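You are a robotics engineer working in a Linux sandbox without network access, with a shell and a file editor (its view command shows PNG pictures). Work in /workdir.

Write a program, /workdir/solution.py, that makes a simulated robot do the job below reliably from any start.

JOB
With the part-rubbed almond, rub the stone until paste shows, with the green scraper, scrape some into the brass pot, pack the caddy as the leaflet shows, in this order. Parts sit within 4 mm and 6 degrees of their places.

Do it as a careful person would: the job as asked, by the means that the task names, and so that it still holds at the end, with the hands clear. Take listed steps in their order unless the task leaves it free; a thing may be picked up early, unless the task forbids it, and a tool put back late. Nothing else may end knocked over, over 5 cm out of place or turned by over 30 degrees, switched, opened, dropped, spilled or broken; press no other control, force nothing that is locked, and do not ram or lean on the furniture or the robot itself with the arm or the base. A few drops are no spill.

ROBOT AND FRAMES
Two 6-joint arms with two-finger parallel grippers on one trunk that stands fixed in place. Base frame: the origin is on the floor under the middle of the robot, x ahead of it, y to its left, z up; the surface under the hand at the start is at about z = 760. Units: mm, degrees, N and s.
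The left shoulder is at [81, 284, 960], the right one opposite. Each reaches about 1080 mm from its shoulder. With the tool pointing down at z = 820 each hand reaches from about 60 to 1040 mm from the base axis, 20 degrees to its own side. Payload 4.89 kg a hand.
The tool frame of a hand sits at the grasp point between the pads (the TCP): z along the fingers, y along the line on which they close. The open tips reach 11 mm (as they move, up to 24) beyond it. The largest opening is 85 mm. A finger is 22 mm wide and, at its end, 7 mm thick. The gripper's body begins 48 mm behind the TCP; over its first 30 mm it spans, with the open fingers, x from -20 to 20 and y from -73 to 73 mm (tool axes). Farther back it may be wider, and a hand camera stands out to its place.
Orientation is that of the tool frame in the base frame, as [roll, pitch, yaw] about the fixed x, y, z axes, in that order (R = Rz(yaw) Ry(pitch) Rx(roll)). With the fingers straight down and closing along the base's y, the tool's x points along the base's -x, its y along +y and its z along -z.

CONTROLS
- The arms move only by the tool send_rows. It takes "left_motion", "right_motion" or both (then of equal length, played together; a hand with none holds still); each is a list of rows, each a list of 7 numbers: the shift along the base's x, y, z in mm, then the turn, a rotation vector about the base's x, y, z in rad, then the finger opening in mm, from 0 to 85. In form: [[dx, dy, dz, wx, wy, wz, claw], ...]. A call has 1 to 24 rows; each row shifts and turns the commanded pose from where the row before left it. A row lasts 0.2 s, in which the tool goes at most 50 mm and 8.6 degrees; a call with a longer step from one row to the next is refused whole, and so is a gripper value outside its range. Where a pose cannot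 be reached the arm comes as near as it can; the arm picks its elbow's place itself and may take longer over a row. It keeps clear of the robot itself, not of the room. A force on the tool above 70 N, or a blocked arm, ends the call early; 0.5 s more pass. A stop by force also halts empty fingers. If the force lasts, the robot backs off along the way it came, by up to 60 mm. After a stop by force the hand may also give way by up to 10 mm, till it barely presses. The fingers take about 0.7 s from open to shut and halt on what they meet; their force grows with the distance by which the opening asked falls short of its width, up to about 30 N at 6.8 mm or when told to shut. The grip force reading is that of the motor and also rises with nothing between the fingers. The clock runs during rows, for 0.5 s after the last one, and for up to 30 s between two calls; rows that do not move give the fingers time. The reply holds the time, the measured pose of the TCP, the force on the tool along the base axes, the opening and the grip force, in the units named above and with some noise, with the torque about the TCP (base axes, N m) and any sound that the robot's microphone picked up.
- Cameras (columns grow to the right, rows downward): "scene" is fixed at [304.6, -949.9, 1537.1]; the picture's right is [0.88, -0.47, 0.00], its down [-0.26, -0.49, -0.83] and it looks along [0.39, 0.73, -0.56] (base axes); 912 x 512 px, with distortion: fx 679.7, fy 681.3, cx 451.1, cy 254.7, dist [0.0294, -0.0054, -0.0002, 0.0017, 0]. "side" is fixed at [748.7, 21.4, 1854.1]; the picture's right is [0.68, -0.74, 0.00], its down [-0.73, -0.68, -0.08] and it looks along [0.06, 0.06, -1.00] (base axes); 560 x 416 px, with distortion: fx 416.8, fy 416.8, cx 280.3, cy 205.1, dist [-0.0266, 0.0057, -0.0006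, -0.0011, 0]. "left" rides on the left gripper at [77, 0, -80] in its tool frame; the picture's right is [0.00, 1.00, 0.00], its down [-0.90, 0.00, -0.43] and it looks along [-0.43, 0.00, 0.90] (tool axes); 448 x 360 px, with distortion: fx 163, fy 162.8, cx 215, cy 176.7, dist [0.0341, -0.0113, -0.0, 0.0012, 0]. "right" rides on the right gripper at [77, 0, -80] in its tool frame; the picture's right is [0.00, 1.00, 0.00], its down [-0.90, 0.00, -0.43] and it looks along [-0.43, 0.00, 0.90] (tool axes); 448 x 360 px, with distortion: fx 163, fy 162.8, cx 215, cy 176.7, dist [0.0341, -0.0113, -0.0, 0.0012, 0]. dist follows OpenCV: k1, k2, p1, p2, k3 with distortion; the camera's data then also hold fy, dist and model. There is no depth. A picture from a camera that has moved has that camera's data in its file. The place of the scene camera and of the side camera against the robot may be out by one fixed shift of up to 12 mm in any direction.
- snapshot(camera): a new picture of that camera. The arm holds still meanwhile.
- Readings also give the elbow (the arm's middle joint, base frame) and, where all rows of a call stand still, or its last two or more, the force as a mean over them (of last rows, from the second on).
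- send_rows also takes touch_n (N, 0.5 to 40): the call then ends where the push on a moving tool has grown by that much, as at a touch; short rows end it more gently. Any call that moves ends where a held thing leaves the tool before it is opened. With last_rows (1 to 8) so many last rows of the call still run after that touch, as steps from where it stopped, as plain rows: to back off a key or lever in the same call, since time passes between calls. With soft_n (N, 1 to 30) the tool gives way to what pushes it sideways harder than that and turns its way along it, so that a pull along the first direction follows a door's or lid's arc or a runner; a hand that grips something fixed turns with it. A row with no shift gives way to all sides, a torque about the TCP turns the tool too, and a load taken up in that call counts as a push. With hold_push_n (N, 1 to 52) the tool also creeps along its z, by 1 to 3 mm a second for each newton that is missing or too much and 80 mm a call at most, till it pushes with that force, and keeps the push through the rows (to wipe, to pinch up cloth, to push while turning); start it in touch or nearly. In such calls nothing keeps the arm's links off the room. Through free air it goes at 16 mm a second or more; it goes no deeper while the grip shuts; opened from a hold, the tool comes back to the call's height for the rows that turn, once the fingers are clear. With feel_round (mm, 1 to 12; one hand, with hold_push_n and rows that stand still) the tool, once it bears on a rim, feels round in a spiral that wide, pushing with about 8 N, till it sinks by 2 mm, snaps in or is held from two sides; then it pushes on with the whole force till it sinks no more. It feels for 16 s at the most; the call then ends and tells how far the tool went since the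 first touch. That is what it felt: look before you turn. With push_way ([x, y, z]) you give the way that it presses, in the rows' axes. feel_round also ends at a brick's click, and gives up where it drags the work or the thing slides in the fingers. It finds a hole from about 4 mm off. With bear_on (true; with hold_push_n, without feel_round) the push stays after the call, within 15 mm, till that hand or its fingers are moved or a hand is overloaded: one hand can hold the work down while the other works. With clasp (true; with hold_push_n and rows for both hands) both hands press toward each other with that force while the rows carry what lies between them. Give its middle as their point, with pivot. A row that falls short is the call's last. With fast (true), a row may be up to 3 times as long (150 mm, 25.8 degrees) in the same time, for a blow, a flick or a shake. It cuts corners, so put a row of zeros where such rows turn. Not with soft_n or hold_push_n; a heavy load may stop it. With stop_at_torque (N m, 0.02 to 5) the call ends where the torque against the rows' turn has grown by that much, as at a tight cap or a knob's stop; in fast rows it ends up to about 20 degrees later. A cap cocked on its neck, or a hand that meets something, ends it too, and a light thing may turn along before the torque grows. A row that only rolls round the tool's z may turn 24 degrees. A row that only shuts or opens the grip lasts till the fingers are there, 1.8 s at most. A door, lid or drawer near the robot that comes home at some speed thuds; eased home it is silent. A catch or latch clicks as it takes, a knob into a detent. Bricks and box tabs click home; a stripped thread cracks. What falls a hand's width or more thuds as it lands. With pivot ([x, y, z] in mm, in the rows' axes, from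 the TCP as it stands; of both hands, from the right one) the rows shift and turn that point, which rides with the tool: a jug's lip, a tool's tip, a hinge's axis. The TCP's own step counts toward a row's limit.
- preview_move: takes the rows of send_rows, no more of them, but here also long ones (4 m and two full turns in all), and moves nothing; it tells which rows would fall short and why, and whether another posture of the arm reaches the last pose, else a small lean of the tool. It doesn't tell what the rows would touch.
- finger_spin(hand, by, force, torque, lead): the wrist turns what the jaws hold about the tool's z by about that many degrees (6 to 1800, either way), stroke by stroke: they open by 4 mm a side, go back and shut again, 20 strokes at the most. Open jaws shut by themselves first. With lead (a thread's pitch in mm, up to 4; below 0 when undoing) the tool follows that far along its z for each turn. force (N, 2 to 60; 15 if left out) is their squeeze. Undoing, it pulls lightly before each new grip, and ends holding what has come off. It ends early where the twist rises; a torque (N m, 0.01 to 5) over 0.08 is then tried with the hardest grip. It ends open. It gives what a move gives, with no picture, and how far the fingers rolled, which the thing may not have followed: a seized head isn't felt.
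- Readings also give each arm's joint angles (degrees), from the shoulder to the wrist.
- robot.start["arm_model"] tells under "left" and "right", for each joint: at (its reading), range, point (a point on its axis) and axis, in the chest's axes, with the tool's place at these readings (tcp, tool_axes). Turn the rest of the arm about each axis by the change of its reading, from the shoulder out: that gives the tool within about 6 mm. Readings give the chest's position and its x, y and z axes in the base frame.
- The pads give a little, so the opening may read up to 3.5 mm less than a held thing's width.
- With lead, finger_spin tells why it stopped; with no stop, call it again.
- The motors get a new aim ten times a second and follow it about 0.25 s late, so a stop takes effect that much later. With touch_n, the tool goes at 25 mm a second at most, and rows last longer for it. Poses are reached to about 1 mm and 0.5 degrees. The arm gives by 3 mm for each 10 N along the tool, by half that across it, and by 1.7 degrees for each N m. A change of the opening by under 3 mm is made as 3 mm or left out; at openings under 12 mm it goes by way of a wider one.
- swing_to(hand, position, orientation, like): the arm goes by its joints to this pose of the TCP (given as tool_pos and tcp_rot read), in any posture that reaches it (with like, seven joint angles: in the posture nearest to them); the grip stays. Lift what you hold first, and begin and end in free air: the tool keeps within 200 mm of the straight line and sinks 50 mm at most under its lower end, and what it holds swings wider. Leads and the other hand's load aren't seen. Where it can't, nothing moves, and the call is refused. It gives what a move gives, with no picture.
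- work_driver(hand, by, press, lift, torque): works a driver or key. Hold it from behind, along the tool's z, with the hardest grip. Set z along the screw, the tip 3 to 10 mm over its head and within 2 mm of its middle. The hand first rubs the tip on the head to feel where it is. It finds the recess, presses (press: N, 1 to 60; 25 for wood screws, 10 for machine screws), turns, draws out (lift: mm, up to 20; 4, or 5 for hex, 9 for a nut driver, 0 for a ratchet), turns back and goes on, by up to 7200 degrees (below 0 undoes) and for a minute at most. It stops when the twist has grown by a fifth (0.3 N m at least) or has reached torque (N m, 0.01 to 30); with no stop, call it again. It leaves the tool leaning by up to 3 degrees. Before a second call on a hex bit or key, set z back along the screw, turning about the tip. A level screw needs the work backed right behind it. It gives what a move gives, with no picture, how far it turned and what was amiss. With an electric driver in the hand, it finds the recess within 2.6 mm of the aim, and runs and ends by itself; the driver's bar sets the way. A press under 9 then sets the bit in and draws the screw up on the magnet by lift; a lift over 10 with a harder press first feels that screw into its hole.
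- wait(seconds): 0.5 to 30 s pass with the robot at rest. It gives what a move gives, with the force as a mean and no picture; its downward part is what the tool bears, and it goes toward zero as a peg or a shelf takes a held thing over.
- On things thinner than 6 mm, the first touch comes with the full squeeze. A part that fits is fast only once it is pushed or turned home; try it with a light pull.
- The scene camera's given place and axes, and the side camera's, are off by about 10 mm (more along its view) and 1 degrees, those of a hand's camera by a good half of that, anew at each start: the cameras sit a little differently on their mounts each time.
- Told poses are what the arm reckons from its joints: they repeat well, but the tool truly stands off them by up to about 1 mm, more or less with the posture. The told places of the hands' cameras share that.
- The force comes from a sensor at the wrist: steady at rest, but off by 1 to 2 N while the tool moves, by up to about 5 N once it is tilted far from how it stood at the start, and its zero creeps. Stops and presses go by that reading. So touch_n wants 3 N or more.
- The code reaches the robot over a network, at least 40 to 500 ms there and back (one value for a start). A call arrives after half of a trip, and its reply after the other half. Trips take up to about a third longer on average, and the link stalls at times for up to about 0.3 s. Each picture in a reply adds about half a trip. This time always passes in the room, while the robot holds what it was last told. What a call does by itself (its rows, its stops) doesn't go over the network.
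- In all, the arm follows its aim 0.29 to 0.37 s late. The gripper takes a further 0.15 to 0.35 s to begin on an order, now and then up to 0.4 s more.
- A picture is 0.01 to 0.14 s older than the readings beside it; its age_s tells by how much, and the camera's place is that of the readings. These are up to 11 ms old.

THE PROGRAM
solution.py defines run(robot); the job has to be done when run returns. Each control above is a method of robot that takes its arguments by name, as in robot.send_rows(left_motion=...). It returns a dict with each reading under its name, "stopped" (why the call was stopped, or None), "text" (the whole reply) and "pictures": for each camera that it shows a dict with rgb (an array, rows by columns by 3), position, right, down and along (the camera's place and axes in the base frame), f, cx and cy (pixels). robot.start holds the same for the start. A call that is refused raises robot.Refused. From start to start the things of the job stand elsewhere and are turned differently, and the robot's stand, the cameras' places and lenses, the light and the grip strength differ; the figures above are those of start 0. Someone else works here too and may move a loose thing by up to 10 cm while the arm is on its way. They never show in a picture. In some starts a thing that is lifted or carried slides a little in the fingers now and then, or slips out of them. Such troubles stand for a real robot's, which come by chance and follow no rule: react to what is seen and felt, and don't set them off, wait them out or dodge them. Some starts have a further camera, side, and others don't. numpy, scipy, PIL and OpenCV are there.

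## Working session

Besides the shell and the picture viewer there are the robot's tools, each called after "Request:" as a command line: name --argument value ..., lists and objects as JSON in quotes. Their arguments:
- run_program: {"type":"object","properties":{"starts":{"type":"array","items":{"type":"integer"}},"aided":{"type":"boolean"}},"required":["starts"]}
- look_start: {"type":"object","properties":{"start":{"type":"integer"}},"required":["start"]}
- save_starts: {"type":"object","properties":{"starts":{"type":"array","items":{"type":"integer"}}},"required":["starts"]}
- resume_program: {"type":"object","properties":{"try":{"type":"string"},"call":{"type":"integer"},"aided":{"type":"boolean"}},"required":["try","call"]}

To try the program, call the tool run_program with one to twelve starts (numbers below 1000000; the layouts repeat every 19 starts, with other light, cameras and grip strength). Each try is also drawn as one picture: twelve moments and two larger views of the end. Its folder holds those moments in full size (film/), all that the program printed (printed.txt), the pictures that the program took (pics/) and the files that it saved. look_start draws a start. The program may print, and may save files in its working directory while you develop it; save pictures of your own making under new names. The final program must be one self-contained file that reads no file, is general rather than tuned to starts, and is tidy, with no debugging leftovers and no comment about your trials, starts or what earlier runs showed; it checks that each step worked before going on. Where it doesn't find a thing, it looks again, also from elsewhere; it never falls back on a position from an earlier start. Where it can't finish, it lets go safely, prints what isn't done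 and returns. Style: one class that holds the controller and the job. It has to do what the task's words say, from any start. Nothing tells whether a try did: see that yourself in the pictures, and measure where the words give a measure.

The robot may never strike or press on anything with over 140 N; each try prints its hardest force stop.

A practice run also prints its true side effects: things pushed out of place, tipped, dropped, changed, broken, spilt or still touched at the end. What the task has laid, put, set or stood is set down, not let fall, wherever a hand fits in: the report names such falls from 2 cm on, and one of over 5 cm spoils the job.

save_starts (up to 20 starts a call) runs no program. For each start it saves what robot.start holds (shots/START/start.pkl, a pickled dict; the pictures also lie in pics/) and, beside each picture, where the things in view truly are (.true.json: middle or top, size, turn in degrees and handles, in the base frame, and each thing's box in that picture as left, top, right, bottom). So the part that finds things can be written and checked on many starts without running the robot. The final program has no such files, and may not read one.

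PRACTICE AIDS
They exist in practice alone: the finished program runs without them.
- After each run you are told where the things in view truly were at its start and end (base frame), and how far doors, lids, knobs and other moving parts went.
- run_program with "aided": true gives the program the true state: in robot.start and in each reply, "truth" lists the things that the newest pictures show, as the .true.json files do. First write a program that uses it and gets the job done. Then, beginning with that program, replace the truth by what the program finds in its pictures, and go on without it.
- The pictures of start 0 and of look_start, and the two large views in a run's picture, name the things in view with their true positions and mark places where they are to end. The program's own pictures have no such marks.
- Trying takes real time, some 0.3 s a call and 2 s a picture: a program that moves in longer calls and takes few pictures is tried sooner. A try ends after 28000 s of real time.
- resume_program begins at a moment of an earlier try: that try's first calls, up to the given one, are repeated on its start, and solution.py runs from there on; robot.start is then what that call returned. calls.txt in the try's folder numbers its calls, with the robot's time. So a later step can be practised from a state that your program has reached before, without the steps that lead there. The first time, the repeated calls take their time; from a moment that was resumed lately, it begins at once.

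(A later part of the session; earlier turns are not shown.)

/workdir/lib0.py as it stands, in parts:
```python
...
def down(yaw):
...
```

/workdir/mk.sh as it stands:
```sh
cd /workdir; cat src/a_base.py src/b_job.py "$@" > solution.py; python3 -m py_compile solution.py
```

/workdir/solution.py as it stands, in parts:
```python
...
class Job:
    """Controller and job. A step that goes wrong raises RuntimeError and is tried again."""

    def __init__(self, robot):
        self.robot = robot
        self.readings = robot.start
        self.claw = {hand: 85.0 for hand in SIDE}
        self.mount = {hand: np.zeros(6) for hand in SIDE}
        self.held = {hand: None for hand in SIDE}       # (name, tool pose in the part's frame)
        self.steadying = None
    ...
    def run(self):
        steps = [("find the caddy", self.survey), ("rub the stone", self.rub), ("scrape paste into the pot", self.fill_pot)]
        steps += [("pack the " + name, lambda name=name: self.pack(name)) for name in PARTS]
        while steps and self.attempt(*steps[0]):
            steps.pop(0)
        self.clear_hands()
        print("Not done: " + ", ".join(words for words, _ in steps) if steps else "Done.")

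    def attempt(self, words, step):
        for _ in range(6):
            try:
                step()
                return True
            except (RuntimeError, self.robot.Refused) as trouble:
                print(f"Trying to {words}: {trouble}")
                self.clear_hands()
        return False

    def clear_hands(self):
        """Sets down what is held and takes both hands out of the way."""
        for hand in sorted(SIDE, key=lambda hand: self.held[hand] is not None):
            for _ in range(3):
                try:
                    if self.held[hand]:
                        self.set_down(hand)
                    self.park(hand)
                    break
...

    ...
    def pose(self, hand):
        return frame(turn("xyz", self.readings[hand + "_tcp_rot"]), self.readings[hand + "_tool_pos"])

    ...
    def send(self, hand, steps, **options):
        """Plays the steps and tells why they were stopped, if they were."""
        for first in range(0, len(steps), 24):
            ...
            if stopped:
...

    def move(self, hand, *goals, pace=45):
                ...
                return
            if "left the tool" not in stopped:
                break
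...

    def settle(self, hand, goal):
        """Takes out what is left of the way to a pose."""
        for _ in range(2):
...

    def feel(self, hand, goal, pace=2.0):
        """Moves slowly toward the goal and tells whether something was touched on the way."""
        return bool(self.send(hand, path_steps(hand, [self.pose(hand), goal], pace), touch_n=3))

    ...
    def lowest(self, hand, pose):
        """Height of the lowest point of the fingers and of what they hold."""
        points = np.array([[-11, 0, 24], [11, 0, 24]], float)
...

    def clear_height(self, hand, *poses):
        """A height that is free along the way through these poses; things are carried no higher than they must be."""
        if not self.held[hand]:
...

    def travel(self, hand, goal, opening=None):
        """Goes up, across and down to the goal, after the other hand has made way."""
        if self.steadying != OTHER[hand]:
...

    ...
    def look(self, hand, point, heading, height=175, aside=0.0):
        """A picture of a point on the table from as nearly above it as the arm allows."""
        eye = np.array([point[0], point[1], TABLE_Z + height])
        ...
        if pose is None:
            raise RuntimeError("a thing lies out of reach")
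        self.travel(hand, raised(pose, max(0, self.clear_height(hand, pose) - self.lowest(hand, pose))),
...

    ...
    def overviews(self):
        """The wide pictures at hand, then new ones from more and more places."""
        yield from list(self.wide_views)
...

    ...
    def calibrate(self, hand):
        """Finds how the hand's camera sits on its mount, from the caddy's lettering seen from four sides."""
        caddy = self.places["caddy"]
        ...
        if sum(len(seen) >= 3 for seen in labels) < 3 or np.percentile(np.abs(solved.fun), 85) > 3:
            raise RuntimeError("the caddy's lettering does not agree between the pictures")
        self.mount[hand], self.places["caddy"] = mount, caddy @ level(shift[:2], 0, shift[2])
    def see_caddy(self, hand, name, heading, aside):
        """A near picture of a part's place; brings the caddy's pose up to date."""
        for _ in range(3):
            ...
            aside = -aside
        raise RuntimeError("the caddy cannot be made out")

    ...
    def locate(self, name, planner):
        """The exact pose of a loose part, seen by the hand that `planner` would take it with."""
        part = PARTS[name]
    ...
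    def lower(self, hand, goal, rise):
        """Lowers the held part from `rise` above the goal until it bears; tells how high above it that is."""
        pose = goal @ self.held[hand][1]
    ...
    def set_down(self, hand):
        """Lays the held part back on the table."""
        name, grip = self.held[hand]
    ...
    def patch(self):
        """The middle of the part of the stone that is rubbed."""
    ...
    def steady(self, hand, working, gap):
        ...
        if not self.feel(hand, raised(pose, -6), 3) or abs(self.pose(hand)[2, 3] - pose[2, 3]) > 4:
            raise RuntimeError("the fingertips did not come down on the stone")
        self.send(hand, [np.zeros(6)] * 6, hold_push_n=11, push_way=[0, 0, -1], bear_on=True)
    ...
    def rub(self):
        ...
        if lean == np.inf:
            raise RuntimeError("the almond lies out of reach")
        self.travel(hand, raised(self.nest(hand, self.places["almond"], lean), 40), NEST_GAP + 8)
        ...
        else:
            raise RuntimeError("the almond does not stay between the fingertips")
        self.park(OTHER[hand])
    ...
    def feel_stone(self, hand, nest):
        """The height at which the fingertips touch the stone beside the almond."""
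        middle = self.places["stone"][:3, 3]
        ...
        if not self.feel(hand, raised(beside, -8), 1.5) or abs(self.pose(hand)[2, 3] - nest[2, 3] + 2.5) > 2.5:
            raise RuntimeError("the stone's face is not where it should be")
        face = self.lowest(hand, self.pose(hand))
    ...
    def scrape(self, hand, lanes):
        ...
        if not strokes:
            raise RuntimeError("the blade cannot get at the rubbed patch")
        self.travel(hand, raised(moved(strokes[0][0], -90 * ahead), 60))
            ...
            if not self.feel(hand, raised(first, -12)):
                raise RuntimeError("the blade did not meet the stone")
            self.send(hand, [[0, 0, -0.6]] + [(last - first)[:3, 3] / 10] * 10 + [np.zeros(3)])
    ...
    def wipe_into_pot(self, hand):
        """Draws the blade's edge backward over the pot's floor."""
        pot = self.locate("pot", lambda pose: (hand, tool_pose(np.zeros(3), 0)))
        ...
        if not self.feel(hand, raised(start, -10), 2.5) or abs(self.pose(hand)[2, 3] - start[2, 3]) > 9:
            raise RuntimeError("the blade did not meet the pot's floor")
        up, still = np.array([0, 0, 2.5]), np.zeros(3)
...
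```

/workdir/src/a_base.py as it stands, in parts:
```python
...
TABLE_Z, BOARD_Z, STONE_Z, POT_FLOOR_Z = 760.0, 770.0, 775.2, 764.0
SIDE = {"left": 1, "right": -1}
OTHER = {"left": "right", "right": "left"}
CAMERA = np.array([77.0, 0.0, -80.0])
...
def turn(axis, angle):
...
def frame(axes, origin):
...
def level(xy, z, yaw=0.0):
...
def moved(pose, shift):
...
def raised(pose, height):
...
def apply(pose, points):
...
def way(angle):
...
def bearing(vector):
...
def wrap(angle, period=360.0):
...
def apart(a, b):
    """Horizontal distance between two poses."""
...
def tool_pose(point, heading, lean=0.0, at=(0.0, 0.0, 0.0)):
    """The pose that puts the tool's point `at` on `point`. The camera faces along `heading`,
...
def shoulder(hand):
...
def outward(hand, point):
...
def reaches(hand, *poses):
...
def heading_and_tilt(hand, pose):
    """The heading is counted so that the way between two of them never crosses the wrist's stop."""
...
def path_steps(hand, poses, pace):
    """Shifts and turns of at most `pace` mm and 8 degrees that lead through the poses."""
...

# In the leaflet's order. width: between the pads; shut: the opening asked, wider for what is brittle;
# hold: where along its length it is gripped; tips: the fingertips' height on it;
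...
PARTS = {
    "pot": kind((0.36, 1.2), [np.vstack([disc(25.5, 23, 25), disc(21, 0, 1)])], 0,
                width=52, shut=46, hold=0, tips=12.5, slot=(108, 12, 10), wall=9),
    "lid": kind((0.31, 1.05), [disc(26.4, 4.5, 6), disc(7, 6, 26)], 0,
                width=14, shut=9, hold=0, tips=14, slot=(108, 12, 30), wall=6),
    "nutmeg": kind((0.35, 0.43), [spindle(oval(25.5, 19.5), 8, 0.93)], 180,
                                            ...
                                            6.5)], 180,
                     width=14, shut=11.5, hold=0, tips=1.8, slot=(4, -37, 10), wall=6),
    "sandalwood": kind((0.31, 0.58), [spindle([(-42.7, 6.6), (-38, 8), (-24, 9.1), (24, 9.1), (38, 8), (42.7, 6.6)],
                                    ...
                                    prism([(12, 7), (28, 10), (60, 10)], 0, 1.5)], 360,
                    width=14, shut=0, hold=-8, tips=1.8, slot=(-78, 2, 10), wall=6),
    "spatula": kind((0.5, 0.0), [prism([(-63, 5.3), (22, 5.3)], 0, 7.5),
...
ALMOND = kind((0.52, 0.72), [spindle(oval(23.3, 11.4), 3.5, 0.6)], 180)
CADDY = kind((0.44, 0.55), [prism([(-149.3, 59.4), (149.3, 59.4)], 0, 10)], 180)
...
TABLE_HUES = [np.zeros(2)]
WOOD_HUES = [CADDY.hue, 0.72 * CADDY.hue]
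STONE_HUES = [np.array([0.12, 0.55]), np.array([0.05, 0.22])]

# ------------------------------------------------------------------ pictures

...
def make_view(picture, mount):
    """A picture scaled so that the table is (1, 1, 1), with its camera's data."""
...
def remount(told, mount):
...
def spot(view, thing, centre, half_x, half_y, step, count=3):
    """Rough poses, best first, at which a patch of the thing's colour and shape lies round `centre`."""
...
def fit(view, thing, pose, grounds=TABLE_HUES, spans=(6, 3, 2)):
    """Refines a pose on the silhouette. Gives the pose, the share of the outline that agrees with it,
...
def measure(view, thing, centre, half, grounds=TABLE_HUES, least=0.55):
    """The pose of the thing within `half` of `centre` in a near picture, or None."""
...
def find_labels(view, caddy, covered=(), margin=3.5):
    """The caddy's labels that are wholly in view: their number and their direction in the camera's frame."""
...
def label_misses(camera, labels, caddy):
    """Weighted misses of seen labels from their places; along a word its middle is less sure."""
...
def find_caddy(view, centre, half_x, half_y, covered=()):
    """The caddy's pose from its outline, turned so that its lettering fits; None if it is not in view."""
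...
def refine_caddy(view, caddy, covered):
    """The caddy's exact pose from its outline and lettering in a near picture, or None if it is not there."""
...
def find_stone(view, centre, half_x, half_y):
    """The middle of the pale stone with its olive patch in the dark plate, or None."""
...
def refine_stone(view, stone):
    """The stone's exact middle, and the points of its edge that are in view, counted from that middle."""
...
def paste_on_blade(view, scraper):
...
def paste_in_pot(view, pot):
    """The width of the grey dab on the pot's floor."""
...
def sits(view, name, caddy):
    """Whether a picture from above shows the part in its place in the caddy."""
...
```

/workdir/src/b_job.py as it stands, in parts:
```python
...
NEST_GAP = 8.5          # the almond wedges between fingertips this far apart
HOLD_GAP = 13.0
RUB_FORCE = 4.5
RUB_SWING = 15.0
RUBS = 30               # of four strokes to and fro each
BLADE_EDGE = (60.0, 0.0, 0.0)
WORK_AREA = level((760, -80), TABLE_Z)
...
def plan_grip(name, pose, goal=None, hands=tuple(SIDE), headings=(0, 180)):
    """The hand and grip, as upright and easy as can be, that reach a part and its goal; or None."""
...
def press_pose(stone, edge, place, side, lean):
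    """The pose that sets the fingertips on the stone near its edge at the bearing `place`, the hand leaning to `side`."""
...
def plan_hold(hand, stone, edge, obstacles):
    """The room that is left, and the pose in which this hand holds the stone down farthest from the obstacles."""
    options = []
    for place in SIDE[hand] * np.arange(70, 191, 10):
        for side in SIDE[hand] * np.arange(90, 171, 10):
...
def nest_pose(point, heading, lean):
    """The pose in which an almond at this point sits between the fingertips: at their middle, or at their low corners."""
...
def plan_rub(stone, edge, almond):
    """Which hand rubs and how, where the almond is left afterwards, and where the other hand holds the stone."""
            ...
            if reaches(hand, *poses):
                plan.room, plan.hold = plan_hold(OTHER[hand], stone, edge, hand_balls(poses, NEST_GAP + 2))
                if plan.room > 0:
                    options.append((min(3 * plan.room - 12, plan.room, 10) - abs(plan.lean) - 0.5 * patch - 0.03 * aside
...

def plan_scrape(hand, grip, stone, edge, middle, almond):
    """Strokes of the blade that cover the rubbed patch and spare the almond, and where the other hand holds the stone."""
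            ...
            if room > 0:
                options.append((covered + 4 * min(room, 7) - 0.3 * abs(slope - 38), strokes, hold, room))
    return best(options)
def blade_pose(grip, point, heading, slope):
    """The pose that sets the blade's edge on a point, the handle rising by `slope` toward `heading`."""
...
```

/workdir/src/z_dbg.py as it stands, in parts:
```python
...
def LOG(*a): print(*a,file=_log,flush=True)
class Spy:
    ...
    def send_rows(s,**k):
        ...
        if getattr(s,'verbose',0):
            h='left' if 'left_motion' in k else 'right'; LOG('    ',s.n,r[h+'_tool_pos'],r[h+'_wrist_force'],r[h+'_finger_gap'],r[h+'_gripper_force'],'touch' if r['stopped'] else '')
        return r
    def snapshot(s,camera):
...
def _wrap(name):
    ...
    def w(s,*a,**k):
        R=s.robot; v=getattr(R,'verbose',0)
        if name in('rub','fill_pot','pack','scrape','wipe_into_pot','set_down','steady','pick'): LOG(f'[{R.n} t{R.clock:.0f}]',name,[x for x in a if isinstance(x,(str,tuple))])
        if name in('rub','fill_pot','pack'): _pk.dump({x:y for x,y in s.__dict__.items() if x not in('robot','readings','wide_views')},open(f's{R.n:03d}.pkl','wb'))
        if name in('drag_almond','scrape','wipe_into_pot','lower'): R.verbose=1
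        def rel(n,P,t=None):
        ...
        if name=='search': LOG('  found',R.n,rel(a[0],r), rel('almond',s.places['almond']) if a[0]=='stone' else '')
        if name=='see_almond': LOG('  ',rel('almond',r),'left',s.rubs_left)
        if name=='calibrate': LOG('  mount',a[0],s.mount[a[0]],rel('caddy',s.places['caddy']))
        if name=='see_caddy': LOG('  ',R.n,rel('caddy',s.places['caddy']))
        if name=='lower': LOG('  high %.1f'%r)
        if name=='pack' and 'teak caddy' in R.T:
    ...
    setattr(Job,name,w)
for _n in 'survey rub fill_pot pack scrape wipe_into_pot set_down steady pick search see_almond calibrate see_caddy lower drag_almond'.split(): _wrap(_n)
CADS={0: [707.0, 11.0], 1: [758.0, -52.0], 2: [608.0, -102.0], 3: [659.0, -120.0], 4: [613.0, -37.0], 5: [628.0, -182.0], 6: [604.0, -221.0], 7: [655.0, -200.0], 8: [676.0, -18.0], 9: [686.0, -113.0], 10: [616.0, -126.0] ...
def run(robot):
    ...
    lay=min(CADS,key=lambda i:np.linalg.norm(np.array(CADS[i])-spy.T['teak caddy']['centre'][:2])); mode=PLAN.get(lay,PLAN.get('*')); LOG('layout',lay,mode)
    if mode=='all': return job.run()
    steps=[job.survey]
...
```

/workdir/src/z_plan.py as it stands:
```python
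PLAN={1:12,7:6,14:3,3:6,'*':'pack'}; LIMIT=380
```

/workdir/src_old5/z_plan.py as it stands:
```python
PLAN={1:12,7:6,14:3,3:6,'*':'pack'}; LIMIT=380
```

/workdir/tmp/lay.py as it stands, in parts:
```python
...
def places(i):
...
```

```bash
cd /workdir && python3 - <<'E'
s=open('src/b_job.py').read()
old=s[s.index('                if plan.room > 0:'):s.index('def plan_scrape(')]
new='''                plan.worth = (min(3 * room - 12, room, 10) - abs(plan.lean) - 0.5 * patch - 0.03 * aside
                              + 0.5 * way(plan.heading)[0])
                plans += [plan] if room > 0 else []
                break
    return max(plans, key=lambda plan: plan.worth)


'''
s=s.replace(old,new).replace('plan.room, plan.hold =','room, plan.hold =')
s=s.replace('''    options = []
    start, across =''','''    plans = [SimpleNamespace(hand=None, worth=-np.inf)]
    start, across =''')
s=s.replace(', strokes, hold, room))',', strokes, hold))')
open('src/b_plan.py','w').write(s)
E
cat > src/c_job.py <<'E'
# ------------------------------------------------------------------ the job

class Job:
    """Controller and job. A step that goes wrong raises RuntimeError and is tried again."""

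    def __init__(self, robot):
        self.robot = robot
        self.readings = robot.start
        self.claw = {hand: 85.0 for hand in SIDE}
        self.mount = {hand: np.zeros(6) for hand in SIDE}
        self.held = {hand: None for hand in SIDE}       # (name, tool pose in the part's frame)
        self.steadying = None                           # the hand that holds the stone down
        self.waiting = None                             # where the other hand is clear of it
        self.places = {}                                # where each thing was last known to be
        self.homes = {}                                 # where each part last lay free on the table
        self.edge = None                                # of the stone, from its middle
        self.patch = None                               # what was rubbed, from the stone's middle
        self.pulled = False
        self.rubs_left = RUBS
        self.packed = []
        self.wide_views = [make_view(picture, np.zeros(6)) for picture in robot.start["pictures"].values()]

    def run(self):
        steps = [("find the caddy", self.survey), ("rub the stone", self.rub), ("scrape paste into the pot", self.fill_pot)]
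        steps += [("pack the " + name, lambda name=name: self.pack(name)) for name in PARTS]
        while steps and self.attempt(*steps[0]):
            steps.pop(0)
        self.clear_hands()
        print("Not done: " + ", ".join(words for words, _ in steps) if steps else "Done.")

    def attempt(self, words, step):
        for _ in range(6):
            try:
                step()
                return True
            except (RuntimeError, self.robot.Refused) as trouble:
                print(f"Trying to {words}: {trouble}")
                self.clear_hands()
        return False

    def clear_hands(self):
        """Sets down what is held and takes both hands out of the way."""
        for _ in range(4):
            try:
                self.release_stone()
                for hand in SIDE:
                    if self.held[hand]:
                        self.set_down(hand)
                    self.park(hand)
                return
            except (RuntimeError, self.robot.Refused) as trouble:
                print(f"Clearing the hands: {trouble}")

    # -------------------------------------------------------------- moving

    def pose(self, hand):
        return frame(turn("xyz", self.readings[hand + "_tcp_rot"]), self.readings[hand + "_tool_pos"])

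    def force(self, hand):
        return np.array(self.readings[hand + "_wrist_force"])

    def grips(self, hand, width):
        """Whether the fingers squeeze something of about this width."""
        return -8 < self.readings[hand + "_finger_gap"] - width < 5 and self.readings[hand + "_gripper_force"] > 1.5

    def send(self, hand, steps, **options):
        """Plays the steps and tells why they were stopped, if they were."""
        for first in range(0, len(steps), 24):
            rows = [[*map(float, np.r_[step, 0, 0, 0][:6]), float(self.claw[hand])] for step in steps[first:first + 24]]
            self.readings = self.robot.send_rows(**{hand + "_motion": rows}, **options)
            if self.held[hand] and not self.grips(hand, PARTS[self.held[hand][0]].width):
                raise RuntimeError(f"the {self.forget_load(hand)} slipped out of the fingers")
            if self.readings["stopped"]:
                return self.readings["stopped"]
        return None

    def forget_load(self, hand):
        """Notes that the held part now lies under the hand, and tells its name."""
        (name, grip), self.held[hand] = self.held[hand], None
        lying = self.pose(hand) @ np.linalg.inv(grip)
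        self.places[name] = level(lying[:2, 3], TABLE_Z, bearing(lying[:, 0]))
        return name

    def move(self, hand, *goals, pace=45):
        for _ in range(4):
            stopped = self.send(hand, path_steps(hand, [self.pose(hand), *goals], pace))
            if not stopped:
                return
            if "left the tool" not in stopped:
                break
        raise RuntimeError(stopped)

    def settle(self, hand, goal):
        """Takes out what is left of the way to a pose."""
        for _ in range(2):
            off = np.linalg.inv(goal) @ self.pose(hand)
            if apart(goal, self.pose(hand)) > 0.5 or Rotation.from_matrix(off[:3, :3]).magnitude() > 0.007:
                self.move(hand, goal)

    def feel(self, hand, goal, pace=2.0):
        """Moves slowly toward the goal and tells whether something was touched on the way."""
        return bool(self.send(hand, path_steps(hand, [self.pose(hand), goal], pace), touch_n=3))

    def grip(self, hand, opening):
        self.claw[hand] = opening
        self.send(hand, [np.zeros(6)])

    def lowest(self, hand, pose):
        """Height of the lowest point of the fingers and of what they hold."""
        points = np.array([[-11, 0, 24], [11, 0, 24]], float)
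        if self.held[hand]:
            name, grip = self.held[hand]
            points = np.vstack([points, apply(np.linalg.inv(grip), np.vstack(PARTS[name].solids))])
        return apply(pose, points)[:, 2].min()

    def at_height(self, hand, pose, height):
        return raised(pose, height - self.lowest(hand, pose))

    def clear_height(self, hand, *poses):
        """A height that is free along the way through these poses; things are carried no higher than they must be."""
        if not self.held[hand]:
            return TABLE_Z + 70
        way_points = np.linspace(poses[0][:2, 3], poses[-1][:2, 3], 30)
        if "pot" in self.packed and np.linalg.norm(way_points - self.slot("pot")[:2, 3], axis=1).min() < 110:
            return TABLE_Z + (68 if "lid" in self.packed else 46)
        return TABLE_Z + 42

    def travel(self, hand, goal, opening=None):
        """Goes up, across and down to the goal, after the other hand has made way."""
        if self.steadying is None:
            self.park(OTHER[hand])
        self.cross(hand, goal, opening)

    def cross(self, hand, goal, opening=None, height=None):
        start = self.pose(hand)
        height = height or self.clear_height(hand, start, goal)
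        over = [self.at_height(hand, pose, height) for pose in (start, goal) if self.lowest(hand, pose) < height - 2]
        if self.lowest(hand, start) < height - 15:
            self.move(hand, over.pop(0), pace=15)
        if opening is not None and not self.held[hand]:
            self.claw[hand] = opening
        self.move(hand, *over, *over[-1:], goal, pace=30 if self.held[hand] else 45)

    def park(self, hand):
        rest = tool_pose((470, 590 * SIDE[hand], 1000), 0)
        if apart(self.pose(hand), rest) > 30:
            self.cross(hand, rest, 85)

    # -------------------------------------------------------------- looking

    def snap(self, camera):
        picture = self.robot.snapshot(camera=camera)["pictures"][camera]
        return make_view(picture, self.mount.get(camera, np.zeros(6)))

    def look(self, hand, point, heading, height=175, aside=0.0):
        """A picture of a point on the table from as nearly above it as the arm allows."""
        eye = np.array([point[0], point[1], TABLE_Z + height])
        poses = (tool_pose(eye - short * way(heading + swing), heading + swing, lean, CAMERA + [0, aside, 0])
                 for short, lean in ((18, 0), (60, 0), (100, 12), (140, 25), (220, 25))
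                 for swing in (0, 30, -30, 60, -60, 90, -90, 120, -120, 150, -150, 180))
        pose = next((pose for pose in poses if reaches(hand, pose)), None)
        if pose is None:
            raise RuntimeError("a thing lies out of reach")
        self.travel(hand, raised(pose, max(0, self.clear_height(hand, pose) - self.lowest(hand, pose))), 85)
        return self.snap(hand)

    def nearer_hand(self, pose):
        busy = [hand for hand in SIDE if self.held[hand]]
        return busy[0] if busy else "left" if pose[1, 3] > 0 else "right"

    def overviews(self):
        """The wide pictures at hand, then new ones from more and more places."""
        yield from list(self.wide_views)
        self.wide_views = []
        for x, y in ((600, -250), (600, 200), (760, -150), (740, 350), (480, -550), (450, 450), (720, -600), (450, -50)):
            hand = self.nearer_hand(level((x, y), TABLE_Z))
            pose = tool_pose((x, y, TABLE_Z + 320), 0, 20 if x > 700 else 5, CAMERA)
            if reaches(hand, pose):
                self.travel(hand, pose, 85)
                self.wide_views.append(self.snap(hand))
                yield self.wide_views[-1]
        yield self.snap("scene")

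    def search(self, name, rough, near):
        """Looks closely where a thing was last seen, then, with empty hands, wherever a wide picture hints at it."""
        def guesses():
            yield from [self.places[name]] if name in self.places else []
            for view in [] if any(self.held.values()) else self.overviews():
                yield from (guess for guess in rough(view) if guess is not None)

        tried = []
        for guess in guesses():
            distance = min(np.linalg.norm(guess[:2, 3] - shoulder(hand)[:2]) for hand in SIDE)
            if 330 < distance < 1130 and all(apart(guess, other) > 45 for other in tried):
                tried.append(guess)
                found = near(guess)
                if found is not None and apart(found, guess) > 30:
                    found = near(found)
                if found is not None:
                    self.places[name] = found
                    return found
        self.places.pop(name, None)
        raise RuntimeError(f"the {name} is not to be seen")

    def survey(self):
        self.locate_caddy()
        for hand in SIDE:
            self.calibrate(hand)

    def locate_caddy(self):
        def near(guess):
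            hand = self.nearer_hand(guess)
            view = self.look(hand, guess[:3, 3], wrap(bearing(guess[:, 0]) + 90, 180), 175 if self.held[hand] else 250)
            return find_caddy(view, level(guess[:2, 3], TABLE_Z), 300, 300, self.packed)

        return self.search("caddy", lambda view: [find_caddy(view, WORK_AREA, 360, 680, self.packed)], near)

    def calibrate(self, hand):
        """Finds how the hand's camera sits on its mount, from the caddy's lettering seen from four sides."""
        caddy = self.places["caddy"]
        across = wrap(bearing(caddy[:, 0]) + 90, 180)
        stands = ((across, 0), (across + 90, 60), (across + 25, 0), (across - 90, 60))
        views = [self.look(hand, caddy[:3, 3] - back * way(heading), heading) for heading, back in stands]
        told, mount, shift = [view.told for view in views], np.zeros(6), np.zeros(3)

        def misses(values):
            pose = caddy @ level(values[6:8], 0, values[8])
            return np.concatenate([values[:6] / [5, 5, 8, 0.6, 0.6, 0.6]]
                                  + [label_misses(remount(camera, values[:6]), seen, pose)
                                     for camera, seen in zip(told, labels)])

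        for rough in (True, False, False):
            labels = []
            for view in views:
                view.pose, pose = remount(view.told, mount), caddy @ level(shift[:2], 0, shift[2])
                if rough:
                    pose = fit(view, CADDY, pose, spans=(20, 10, 8))[0]
                labels.append(find_labels(view, pose, self.packed, 10 if rough else 5))
            solved = least_squares(misses, np.r_[mount, shift], loss="soft_l1")
            mount, shift = solved.x[:6], solved.x[6:]
        if sum(len(seen) >= 3 for seen in labels) < 3 or np.percentile(np.abs(solved.fun), 85) > 3:
            raise RuntimeError("the caddy's lettering does not agree between the pictures")
        self.mount[hand], self.places["caddy"] = mount, caddy @ level(shift[:2], 0, shift[2])

    def slot(self, name):
        x, y, z = PARTS[name].slot
        return self.places["caddy"] @ level((x, y), z)

    def see_slot(self, hand, name, heading, aside):
        """A near picture of a part's place; brings the caddy's pose up to date."""
        for _ in range(3):
            view = self.look(hand, self.slot(name)[:3, 3], heading, 165, aside)
            caddy = refine_caddy(view, self.places["caddy"], self.packed)
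            if caddy is not None and apart(caddy, self.places["caddy"]) < 12:
                self.places["caddy"] = caddy
                return
            self.locate_caddy()
            aside = -aside
        raise RuntimeError("the caddy cannot be made out")

    def ground(self, pose):
        """The height and the hues of what a part at this pose would lie on."""
        x, y, _ = np.abs(apply(np.linalg.inv(self.places["caddy"]), pose[:3, 3]))
        if x < 155 and y < 65:
            return BOARD_Z + 3, WOOD_HUES + TABLE_HUES
        if "stone" in self.places and apart(pose, self.places["stone"]) < 90:
            return STONE_Z, STONE_HUES + TABLE_HUES
        return TABLE_Z, TABLE_HUES

    def locate(self, name, planner):
        """The exact pose of a loose part, seen by the hand that `planner` would take it with."""
        part = PARTS[name]

        def near(guess):
            hand, grip = planner(guess) or (self.nearer_hand(guess), tool_pose(np.zeros(3), 0))
            self.view = self.look(hand, guess[:3, 3], heading_and_tilt(hand, guess @ grip)[0], 175,
                                  45 if self.held[hand] else 0)
            found = measure(self.view, part, level(guess[:2, 3], TABLE_Z), 110, TABLE_HUES, part.sure)
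            if name in self.homes and (found is None or self.ground(found)[0] > TABLE_Z):
                found = fallen(guess)
            if found is not None and part.period == 180:
                found = level(found[:2, 3], found[2, 3], wrap(bearing(found[:, 0]), 180))
            return found

        def fallen(guess):
            if guess is not self.places.get(name):
                return None
            found = measure(self.view, part, level(guess[:2, 3], BOARD_Z), 70, TABLE_HUES + WOOD_HUES + STONE_HUES,
                            part.sure - 0.2)
            return None if found is None else raised(found, max(self.ground(found)[0], TABLE_Z + 3) - BOARD_Z)

        return self.search(name, lambda view: spot(view, part, WORK_AREA, 340, 660, 2.5), near)

    def locate_stone(self):
        """Finds the stone, and the almond if it shows on it."""
        def near(guess):
            hand = self.nearer_hand(guess)
            view = self.look(hand, guess[:3, 3], outward(hand, guess[:3, 3]), *(165, 85) if self.held[hand] else (190, 0))
            stone = find_stone(view, guess, 200, 200)
            if stone is not None:
                stone, self.edge = refine_stone(view, stone)
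            if stone is not None:
                self.places["almond"] = measure(view, ALMOND, stone, 50, STONE_HUES)
            return stone

        return self.search("stone", lambda view: [find_stone(view, WORK_AREA, 400, 660)], near)

    # -------------------------------------------------------------- taking and setting down

    def pick(self, name, planner):
        """Takes a part from the table and tells which hand has it."""
        for _ in range(3):
            pose = self.locate(name, planner)
            plan = planner(pose)
            if plan is None or pose[2, 3] > TABLE_Z + 1:
                self.retrieve(name, pose)
                continue
            hand, grip = plan
            self.hover(hand, name, pose @ grip)
            seen, agrees, _ = fit(self.snap(hand), PARTS[name], pose)
            if agrees < 0.4 or apart(seen, pose) > 3.5:
                continue
            if self.take(hand, name, pose, grip, 2.5):
                self.homes[name] = pose
                return hand
            self.retrieve(name, pose)
        raise RuntimeError(f"the {name} cannot be taken as it lies")

    def retrieve(self, name, pose):
        """Takes a part that lies awkwardly, in any way that works, back to where it lay free."""
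        part = PARTS[name]
        shifts = [level((share * part.radius, 0), 0) for share in (0, -0.45, 0.2)]
        for change in shifts if part.period else [level((0, 0), 0, angle) for angle in (0, 60, -60)]:
            hand, grip = name in self.homes and plan_grip(name, pose, self.homes[name]) or (None, None)
            if hand and reaches(hand, pose @ change @ grip):
                self.hover(hand, name, raised(pose @ change @ grip, 15))
                if self.take(hand, name, pose, change @ grip, part.height - part.tips + 2):
                    if not part.period:
                        self.homes[name] = frame(pose[:3, :3], self.homes[name][:3, 3])
                    return self.set_down(hand)
        raise RuntimeError(f"the fingers cannot get at the {name}")

    def hover(self, hand, name, pose):
        part = PARTS[name]
        over = raised(pose, part.height - part.tips + 8)
        self.travel(hand, over, part.width + 14)
        self.settle(hand, over)

    def take(self, hand, name, pose, grip, slack):
        """Lowers the open fingers to within `slack` of the grip and shuts them; tells whether they have the part."""
        part = PARTS[name]
        if self.feel(hand, pose @ grip, 4):
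            if self.pose(hand)[2, 3] > (pose @ grip)[2, 3] + slack:
                return False
            self.move(hand, raised(self.pose(hand), 1))
        self.grip(hand, part.shut)
        if not self.grips(hand, part.width):
            self.grip(hand, max(part.shut - 3, 0))
        if not self.grips(hand, part.width):
            self.grip(hand, part.width + 14)
            return False
        inside = np.linalg.inv(grip)
        inside[[0, 2], 3] = (np.linalg.inv(self.pose(hand)) @ pose)[[0, 2], 3]
        self.held[hand] = (name, np.linalg.inv(inside))
        return True

    def lower(self, hand, goal, rise, beyond=6):
        """Lowers the held part from `rise` above the goal until it bears; tells how high above it that is."""
        pose = goal @ self.held[hand][1]
        self.settle(hand, raised(pose, rise))
        self.feel(hand, raised(self.pose(hand), -rise - beyond))
        return self.pose(hand)[2, 3] - pose[2, 3]

    def let_go(self, hand):
        self.grip(hand, PARTS[self.forget_load(hand)].width + 9)
        self.move(hand, raised(self.pose(hand), 30), pace=10)

    def set_down(self, hand):
        """Lays the held part back on the table."""
        name, grip = self.held[hand]
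        self.travel(hand, raised(self.homes[name] @ grip, 25))
        self.lower(hand, self.homes[name], 25, 12)
        self.let_go(hand)

    # -------------------------------------------------------------- rubbing

    def rub(self):
        """Rubs the almond to and fro on the steadied stone and leaves it beside the rubbed patch."""
        plan = self.plan_rubbing()
        hand = plan.hand
        self.steady(hand, nest_pose(plan.patch, plan.heading, plan.lean), plan.hold, NEST_GAP + 8)
        face = self.feel_stone(hand, nest_pose(self.see_almond(plan), plan.heading, plan.lean))
        self.patch = plan.patch - self.places["stone"][:3, 3]
        for _ in range(self.rubs_left // 2 + 2):
            rubs = min(self.rubs_left, 5)
            rubbed = self.rub_bout(plan, face, rubs, plan.aside if rubs == self.rubs_left else plan.patch)
            left_at = self.places["almond"][:3, 3]
            if np.linalg.norm(self.see_almond(plan) - left_at) < 8:
                self.rubs_left -= rubbed
            if self.rubs_left == 0:
                return self.release_stone()
        raise RuntimeError("the almond does not stay between the fingertips")

    def plan_rubbing(self):
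        """Where the stone stands too far off for a good hold, it is first drawn a little nearer."""
        stone, almond = self.locate_stone(), self.places["almond"]
        if almond is None:
            raise RuntimeError("the almond does not show on the stone")
        plan = plan_rub(stone, self.edge, almond)
        if plan.worth < 8 and not self.pulled:
            self.pull_stone(max((42 * way(angle) for angle in (160, 180, 200)),
                                key=lambda shift: plan_rub(moved(stone, shift), self.edge, moved(almond, shift)).worth))
            return self.plan_rubbing()
        if plan.hand is None:
            raise RuntimeError("the almond lies out of reach")
        return plan

    def pull_stone(self, shift):
        stone = self.places["stone"]
        hand, pose = self.nearer_hand(stone), press_pose(stone, 0.88 * self.edge, bearing(shift), bearing(shift), 30)
        self.press_stone(hand, pose)
        self.pulled = True
        self.send(hand, [np.zeros(3)] * 5 + [shift / 14] * 14, hold_push_n=8, push_way=[0, 0, -1])

    def press_stone(self, hand, pose):
        self.cross(hand, raised(pose, 12), HOLD_GAP)
        if not self.feel(hand, raised(pose, -6), 3) or abs(self.pose(hand)[2, 3] - pose[2, 3]) > 4:
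            raise RuntimeError("the fingertips did not come down on the stone")

    def steady(self, hand, work, hold, opening=None):
        """The hand waits beside its work while the other one comes to hold the stone down."""
        self.waiting = moved(work, [-50, 80 * SIDE[hand], 35])
        self.travel(hand, self.waiting, opening)
        self.steadying = OTHER[hand]
        self.press_stone(self.steadying, hold)
        self.send(self.steadying, [np.zeros(3)] * 6, hold_push_n=11, push_way=[0, 0, -1], bear_on=True)

    def release_stone(self):
        holder, self.steadying = self.steadying, None
        if holder:
            self.cross(OTHER[holder], self.waiting, None, STONE_Z + 22)
            self.park(holder)

    def see_almond(self, plan):
        """Where the almond is, seen from just above it."""
        hand, last = plan.hand, self.places["almond"][:3, 3]
        self.cross(hand, raised(nest_pose(last, plan.heading, plan.lean), 35), NEST_GAP + 8, STONE_Z + 10)
        almond = measure(self.snap(hand), ALMOND, level(last, STONE_Z), 40, STONE_HUES)
        if almond is None or np.linalg.norm(almond[:3, 3] - last) > 16 or abs(wrap(bearing(almond[:, 0]) - plan.heading, 180)) > 15:
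            raise RuntimeError("the almond does not lie as it was left")
        self.places["almond"] = almond
        return almond[:3, 3]

    def feel_stone(self, hand, nest):
        """The height at which the fingertips touch the stone beside the almond."""
        middle = self.places["stone"]
        beside = min((moved(nest, side * 23 * nest[:3, 1]) for side in (-1, 1)), key=lambda pose: apart(pose, middle))
        self.claw[hand] = NEST_GAP + 4
        self.move(hand, raised(beside, 20), raised(beside, 6), pace=15)
        if not self.feel(hand, raised(beside, -8), 1.5) or abs(self.pose(hand)[2, 3] - nest[2, 3] + 2.5) > 2.5:
            raise RuntimeError("the stone's face is not where it should be")
        face = self.lowest(hand, self.pose(hand))
        self.move(hand, raised(beside, 15))
        return face

    def rub_bout(self, plan, face, rubs, end):
        """Presses the almond on the stone, rubs it on the patch and slides it to the end point.
        Tells in how many of the rubs it was felt to bear the push."""
        hand, start = plan.hand, self.places["almond"][:3, 3]
        nest, ahead = nest_pose(start, plan.heading, plan.lean), way(plan.heading)
        self.move(hand, raised(nest, 12), pace=12)
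        self.settle(hand, raised(nest, 12))
        free = self.force(hand)
        self.feel(hand, self.at_height(hand, self.pose(hand), face + 4.8), 3)
        self.grip(hand, NEST_GAP)
        self.feel(hand, self.at_height(hand, self.pose(hand), face + 1.2), 1)
        if self.lowest(hand, self.pose(hand)) > face + 5.5:
            raise RuntimeError("the fingertips stand on top of the almond")

        def pressed(point, gain):
            """The pose abreast of a point at the height that gives the rubbing force; the fingertips stay off the stone."""
            lengthwise = (point - start) @ ahead
            deeper = gain * np.clip(RUB_FORCE - (self.force(hand) - free)[2], -3, 4)
            return self.at_height(hand, moved(nest, point - start - (lengthwise - np.clip(lengthwise, -2.5, 2.5)) * ahead),
                                  max(self.lowest(hand, self.pose(hand)) - deeper, face + 1.2))

        self.move(hand, pressed(start, 0.3), pressed(plan.patch, 0.3), pace=5)
        rubbed = 0
        for count in range(rubs):
            steps = np.outer(np.diff(RUB_SWING * np.sin(np.linspace(0, 8 * np.pi, 25))), nest[:3, 1])
            steps[0] += (pressed(plan.patch, 0.2) - self.pose(hand))[:3, 3]
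            if not self.send(hand, steps) and np.linalg.norm(self.force(hand) - free) > 1.5:
                rubbed += 1
            if rubbed < count:
                break
        if rubbed == rubs:
            self.move(hand, pressed(end, 0.2), pace=5)
        self.grip(hand, NEST_GAP + 8)
        self.places["almond"] = level(start + (self.pose(hand) - nest)[:3, 3], STONE_Z, plan.heading)
        self.move(hand, raised(self.pose(hand), 12))
        return rubbed

    # -------------------------------------------------------------- scraping

    def fill_pot(self):
        """Scrapes and wipes until a good dab lies in the pot; rubs more where the stone yields too little."""
        if self.rubs_left:
            self.rub()
        self.locate_stone()
        self.locate("pot", lambda pose: plan_grip("pot", pose))
        hand = self.pick("scraper", plan_scraper_grip)
        for _ in range(3):
            self.scrape(hand)
            for wipes_left in (3, 2, 1, 0):
                pot = self.locate("pot", lambda pose: (hand, tool_pose(np.zeros(3), 0)))
                if not wipes_left or not paste_on_blade(self.view, self.pose(hand) @ np.linalg.inv(self.held[hand][1])):
                    break
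                self.wipe_into_pot(hand, pot)
            dab = paste_in_pot(self.view, pot)
            if dab > GOOD_DAB:
                break
        self.set_down(hand)
        if dab < LEAST_DAB:
            self.rubs_left = RUBS
            raise RuntimeError("too little paste has come into the pot")

    def scrape(self, hand):
        """Pushes the blade's edge over the rubbed patch, lane by lane."""
        stone = self.locate_stone()
        plan = plan_scrape(hand, self.held[hand][1], stone, self.edge, stone[:3, 3] + self.patch, self.places["almond"])
        if plan is None:
            raise RuntimeError("the blade cannot get at the rubbed patch")
        strokes, hold = plan
        self.steady(hand, strokes[0][0], hold)
        lifted = []
        for first, last in strokes:
            self.move(hand, *lifted, raised(first, 20), raised(first, 12), pace=25)
            if not self.feel(hand, raised(first, -12)):
                raise RuntimeError("the blade did not meet the stone")
            self.send(hand, [[0, 0, -0.6]] + [(last - first)[:3, 3] / 10] * 10 + [np.zeros(3)])
            lifted = [raised(last, 20)]
        self.release_stone()

    def wipe_into_pot(self, hand, pot):
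        """Draws the blade's edge backward over the pot's floor."""
        heading = outward(hand, pot[:3, 3]) + 15 * SIDE[hand]
        ahead = way(heading)
        start = blade_pose(self.held[hand][1], [*pot[:2, 3], POT_FLOOR_Z] - 12 * ahead, heading, 58)
        self.travel(hand, raised(start, 34))
        if not self.feel(hand, raised(start, -10), 2.5) or abs(self.pose(hand)[2, 3] - start[2, 3]) > 9:
            raise RuntimeError("the blade did not meet the pot's floor")
        up, still = np.array([0, 0, 2.5]), np.zeros(3)
        stroke = [still] + [2.4 * ahead] * 5 + [still, 2 * up, -12 * ahead, still, -up, -up]
        self.send(hand, [-0.3 * up] + (stroke * 6)[1:-2])
        self.move(hand, raised(start, 42), pace=15)

    # -------------------------------------------------------------- packing

    def pack(self, name):
        if "caddy" not in self.places:
            self.locate_caddy()
        if name not in self.places or apart(self.places[name], self.slot(name)) > 25 or not self.check(name):
            self.put_in(self.pick(name, lambda pose: plan_grip(name, pose, self.slot(name))), name)
            if not self.check(name):
                raise RuntimeError(f"the {name} does not sit in its place")
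        self.packed.append(name)

    def put_in(self, hand, name):
        """Lowers the held part into its place, feeling round a little where it bears too high."""
        part, grip = PARTS[name], self.held[hand][1]

        def goal():
            return self.slot(name) if part.period else frame(self.homes[name][:3, :3], self.slot(name)[:3, 3])

        self.see_slot(hand, name, heading_and_tilt(hand, goal() @ grip)[0], 30 if part.radius > 30 else 0)
        if not reaches(hand, goal() @ grip):
            raise RuntimeError("the caddy has gone out of this hand's reach")
        self.travel(hand, raised(goal() @ grip, part.wall + 12))
        high, place = self.lower(hand, goal(), part.wall + 12), goal()
        if high > 3:
            for shift in ((2, 0), (-2, 0), (0, 2), (0, -2)):
                self.move(hand, raised(self.pose(hand), 3))
                if self.lower(hand, goal() @ level(shift, 0), high + 3) < high - 2.5:
                    break
            else:
                self.move(hand, raised(self.pose(hand), 3))
                self.lower(hand, place, high + 3)
        self.let_go(hand)

    def check(self, name):
        """Whether the part sits in its place, as seen from above; in doubt, the caddy is looked for anew."""
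        hand = min(SIDE, key=lambda hand: apart(self.pose(hand), self.slot(name)))
        heading = heading_and_tilt(hand, self.pose(hand))[0]
        if sits(self.look(hand, self.slot(name)[:3, 3], heading, 165), name, self.places["caddy"]):
            return True
        caddy = self.locate_caddy()
        view = self.look(hand, self.slot(name)[:3, 3], wrap(bearing(caddy[:, 0]) + 90, 180))
        exact = refine_caddy(view, caddy, self.packed + [name])
        return sits(view, name, caddy if exact is None else exact)


def run(robot):
    Job(robot).run()
E
rm src/b_job.py; echo 'cd /workdir; cat src/a_base.py src/b_plan.py src/c_job.py "$@" > solution.py; python3 -m py_compile solution.py' > mk.sh
python3 - <<'E'
s=open('src/b_plan.py').read()
s=s.replace("BLADE_EDGE = (60","LEAST_DAB, GOOD_DAB = 10.0, 18.0\nBLADE_EDGE = (60",1); open('src/b_plan.py','w').write(s)
s=open('src/a_base.py').read()
for n,v in (('52',.5),('14, shut=9',.65),('19.5',.8),('14, shut=11.5',.65),('18.5',.65),('14, shut=0',.65),('11',.65)):
    a=f'width={n},'; assert s.count(a)==1; s=s.replace(a,f'sure={v}, '+a)
s=s.replace("# In the leaflet's order. width:","# In the leaflet's order. sure: the share of its outline that must be seen to know it;\n# width:")
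open('src/a_base.py','w').write(s)
s=open('src/z_dbg.py').read()
s=s.replace("see_caddy lower drag_almond'","see_slot lower rub_bout pull_stone plan_rubbing take retrieve check'").replace("'see_caddy'","'see_slot'").replace("in('drag_almond','scrape','wipe_into_pot','lower')","in('rub_bout','scrape','wipe_into_pot','lower','pull_stone','take')")
s=s.replace("rel('almond',r),'left'","rel('almond',s.places['almond']),r[:2],'left'")
s=s.replace("        if name=='lower': LOG","        if name=='plan_rubbing': LOG('  plan',r.hand,r.lean,'%.0f %.0f'%(r.heading,r.worth),s.places['stone'][:2,3])\n        if name in('check','take'): LOG('  ',name,r)\n        if name=='lower': LOG")
s=s.replace("'steady','pick')","'steady','pick','pull_stone','retrieve')").replace("('robot','readings','wide_views')","('robot','readings','wide_views','view')")
s=s.replace("CADS={","""def _wf(name):
    f=globals()[name]
    def w(*a): r=f(*a); LOG('  ',name,r); return r
    globals()[name]=w
for _n in('paste_in_pot','paste_on_blade','sits'): _wf(_n)
CADS={""")
s=s.replace("    if mode=='all': return job.run()","    global RUBS,LEAST_DAB,GOOD_DAB\n    if mode=='all': return job.run()\n    if mode!='pack': RUBS=job.rubs_left=abs(mode); LEAST_DAB,GOOD_DAB=5,7\n    if mode!='pack' and mode<0: return job.run()")
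open('src/z_dbg.py','w').write(s)
E
echo "PLAN={'*':8,2:-8,12:-8}; LIMIT=400" > src/z_plan.py; sh mk.sh src/z_dbg.py src/z_plan.py; python3 -m pyflakes solution.py 2>&1 | head
```

```text
python3.13: No module named pyflakes
```

```bash
cd /workdir && python3 - <<'E'
s=open('src/c_job.py').read()
s=s.replace("        self.cross(hand, raised(pose, 12), HOLD_GAP)","        self.travel(hand, raised(pose, 12), HOLD_GAP)")
s=s.replace("        self.pulled = True\n","        self.pulled, self.places[\"stone\"] = True, moved(stone, shift)\n")
s=s.replace("        self.move(hand, raised(nest, 12), pace=12)\n","        self.claw[hand] = NEST_GAP + 8\n        self.move(hand, raised(nest, 12), pace=12)\n")
open('src/c_job.py','w').write(s)
E
sh mk.sh src/z_dbg.py src/z_plan.py
```

```text
(no output)
```

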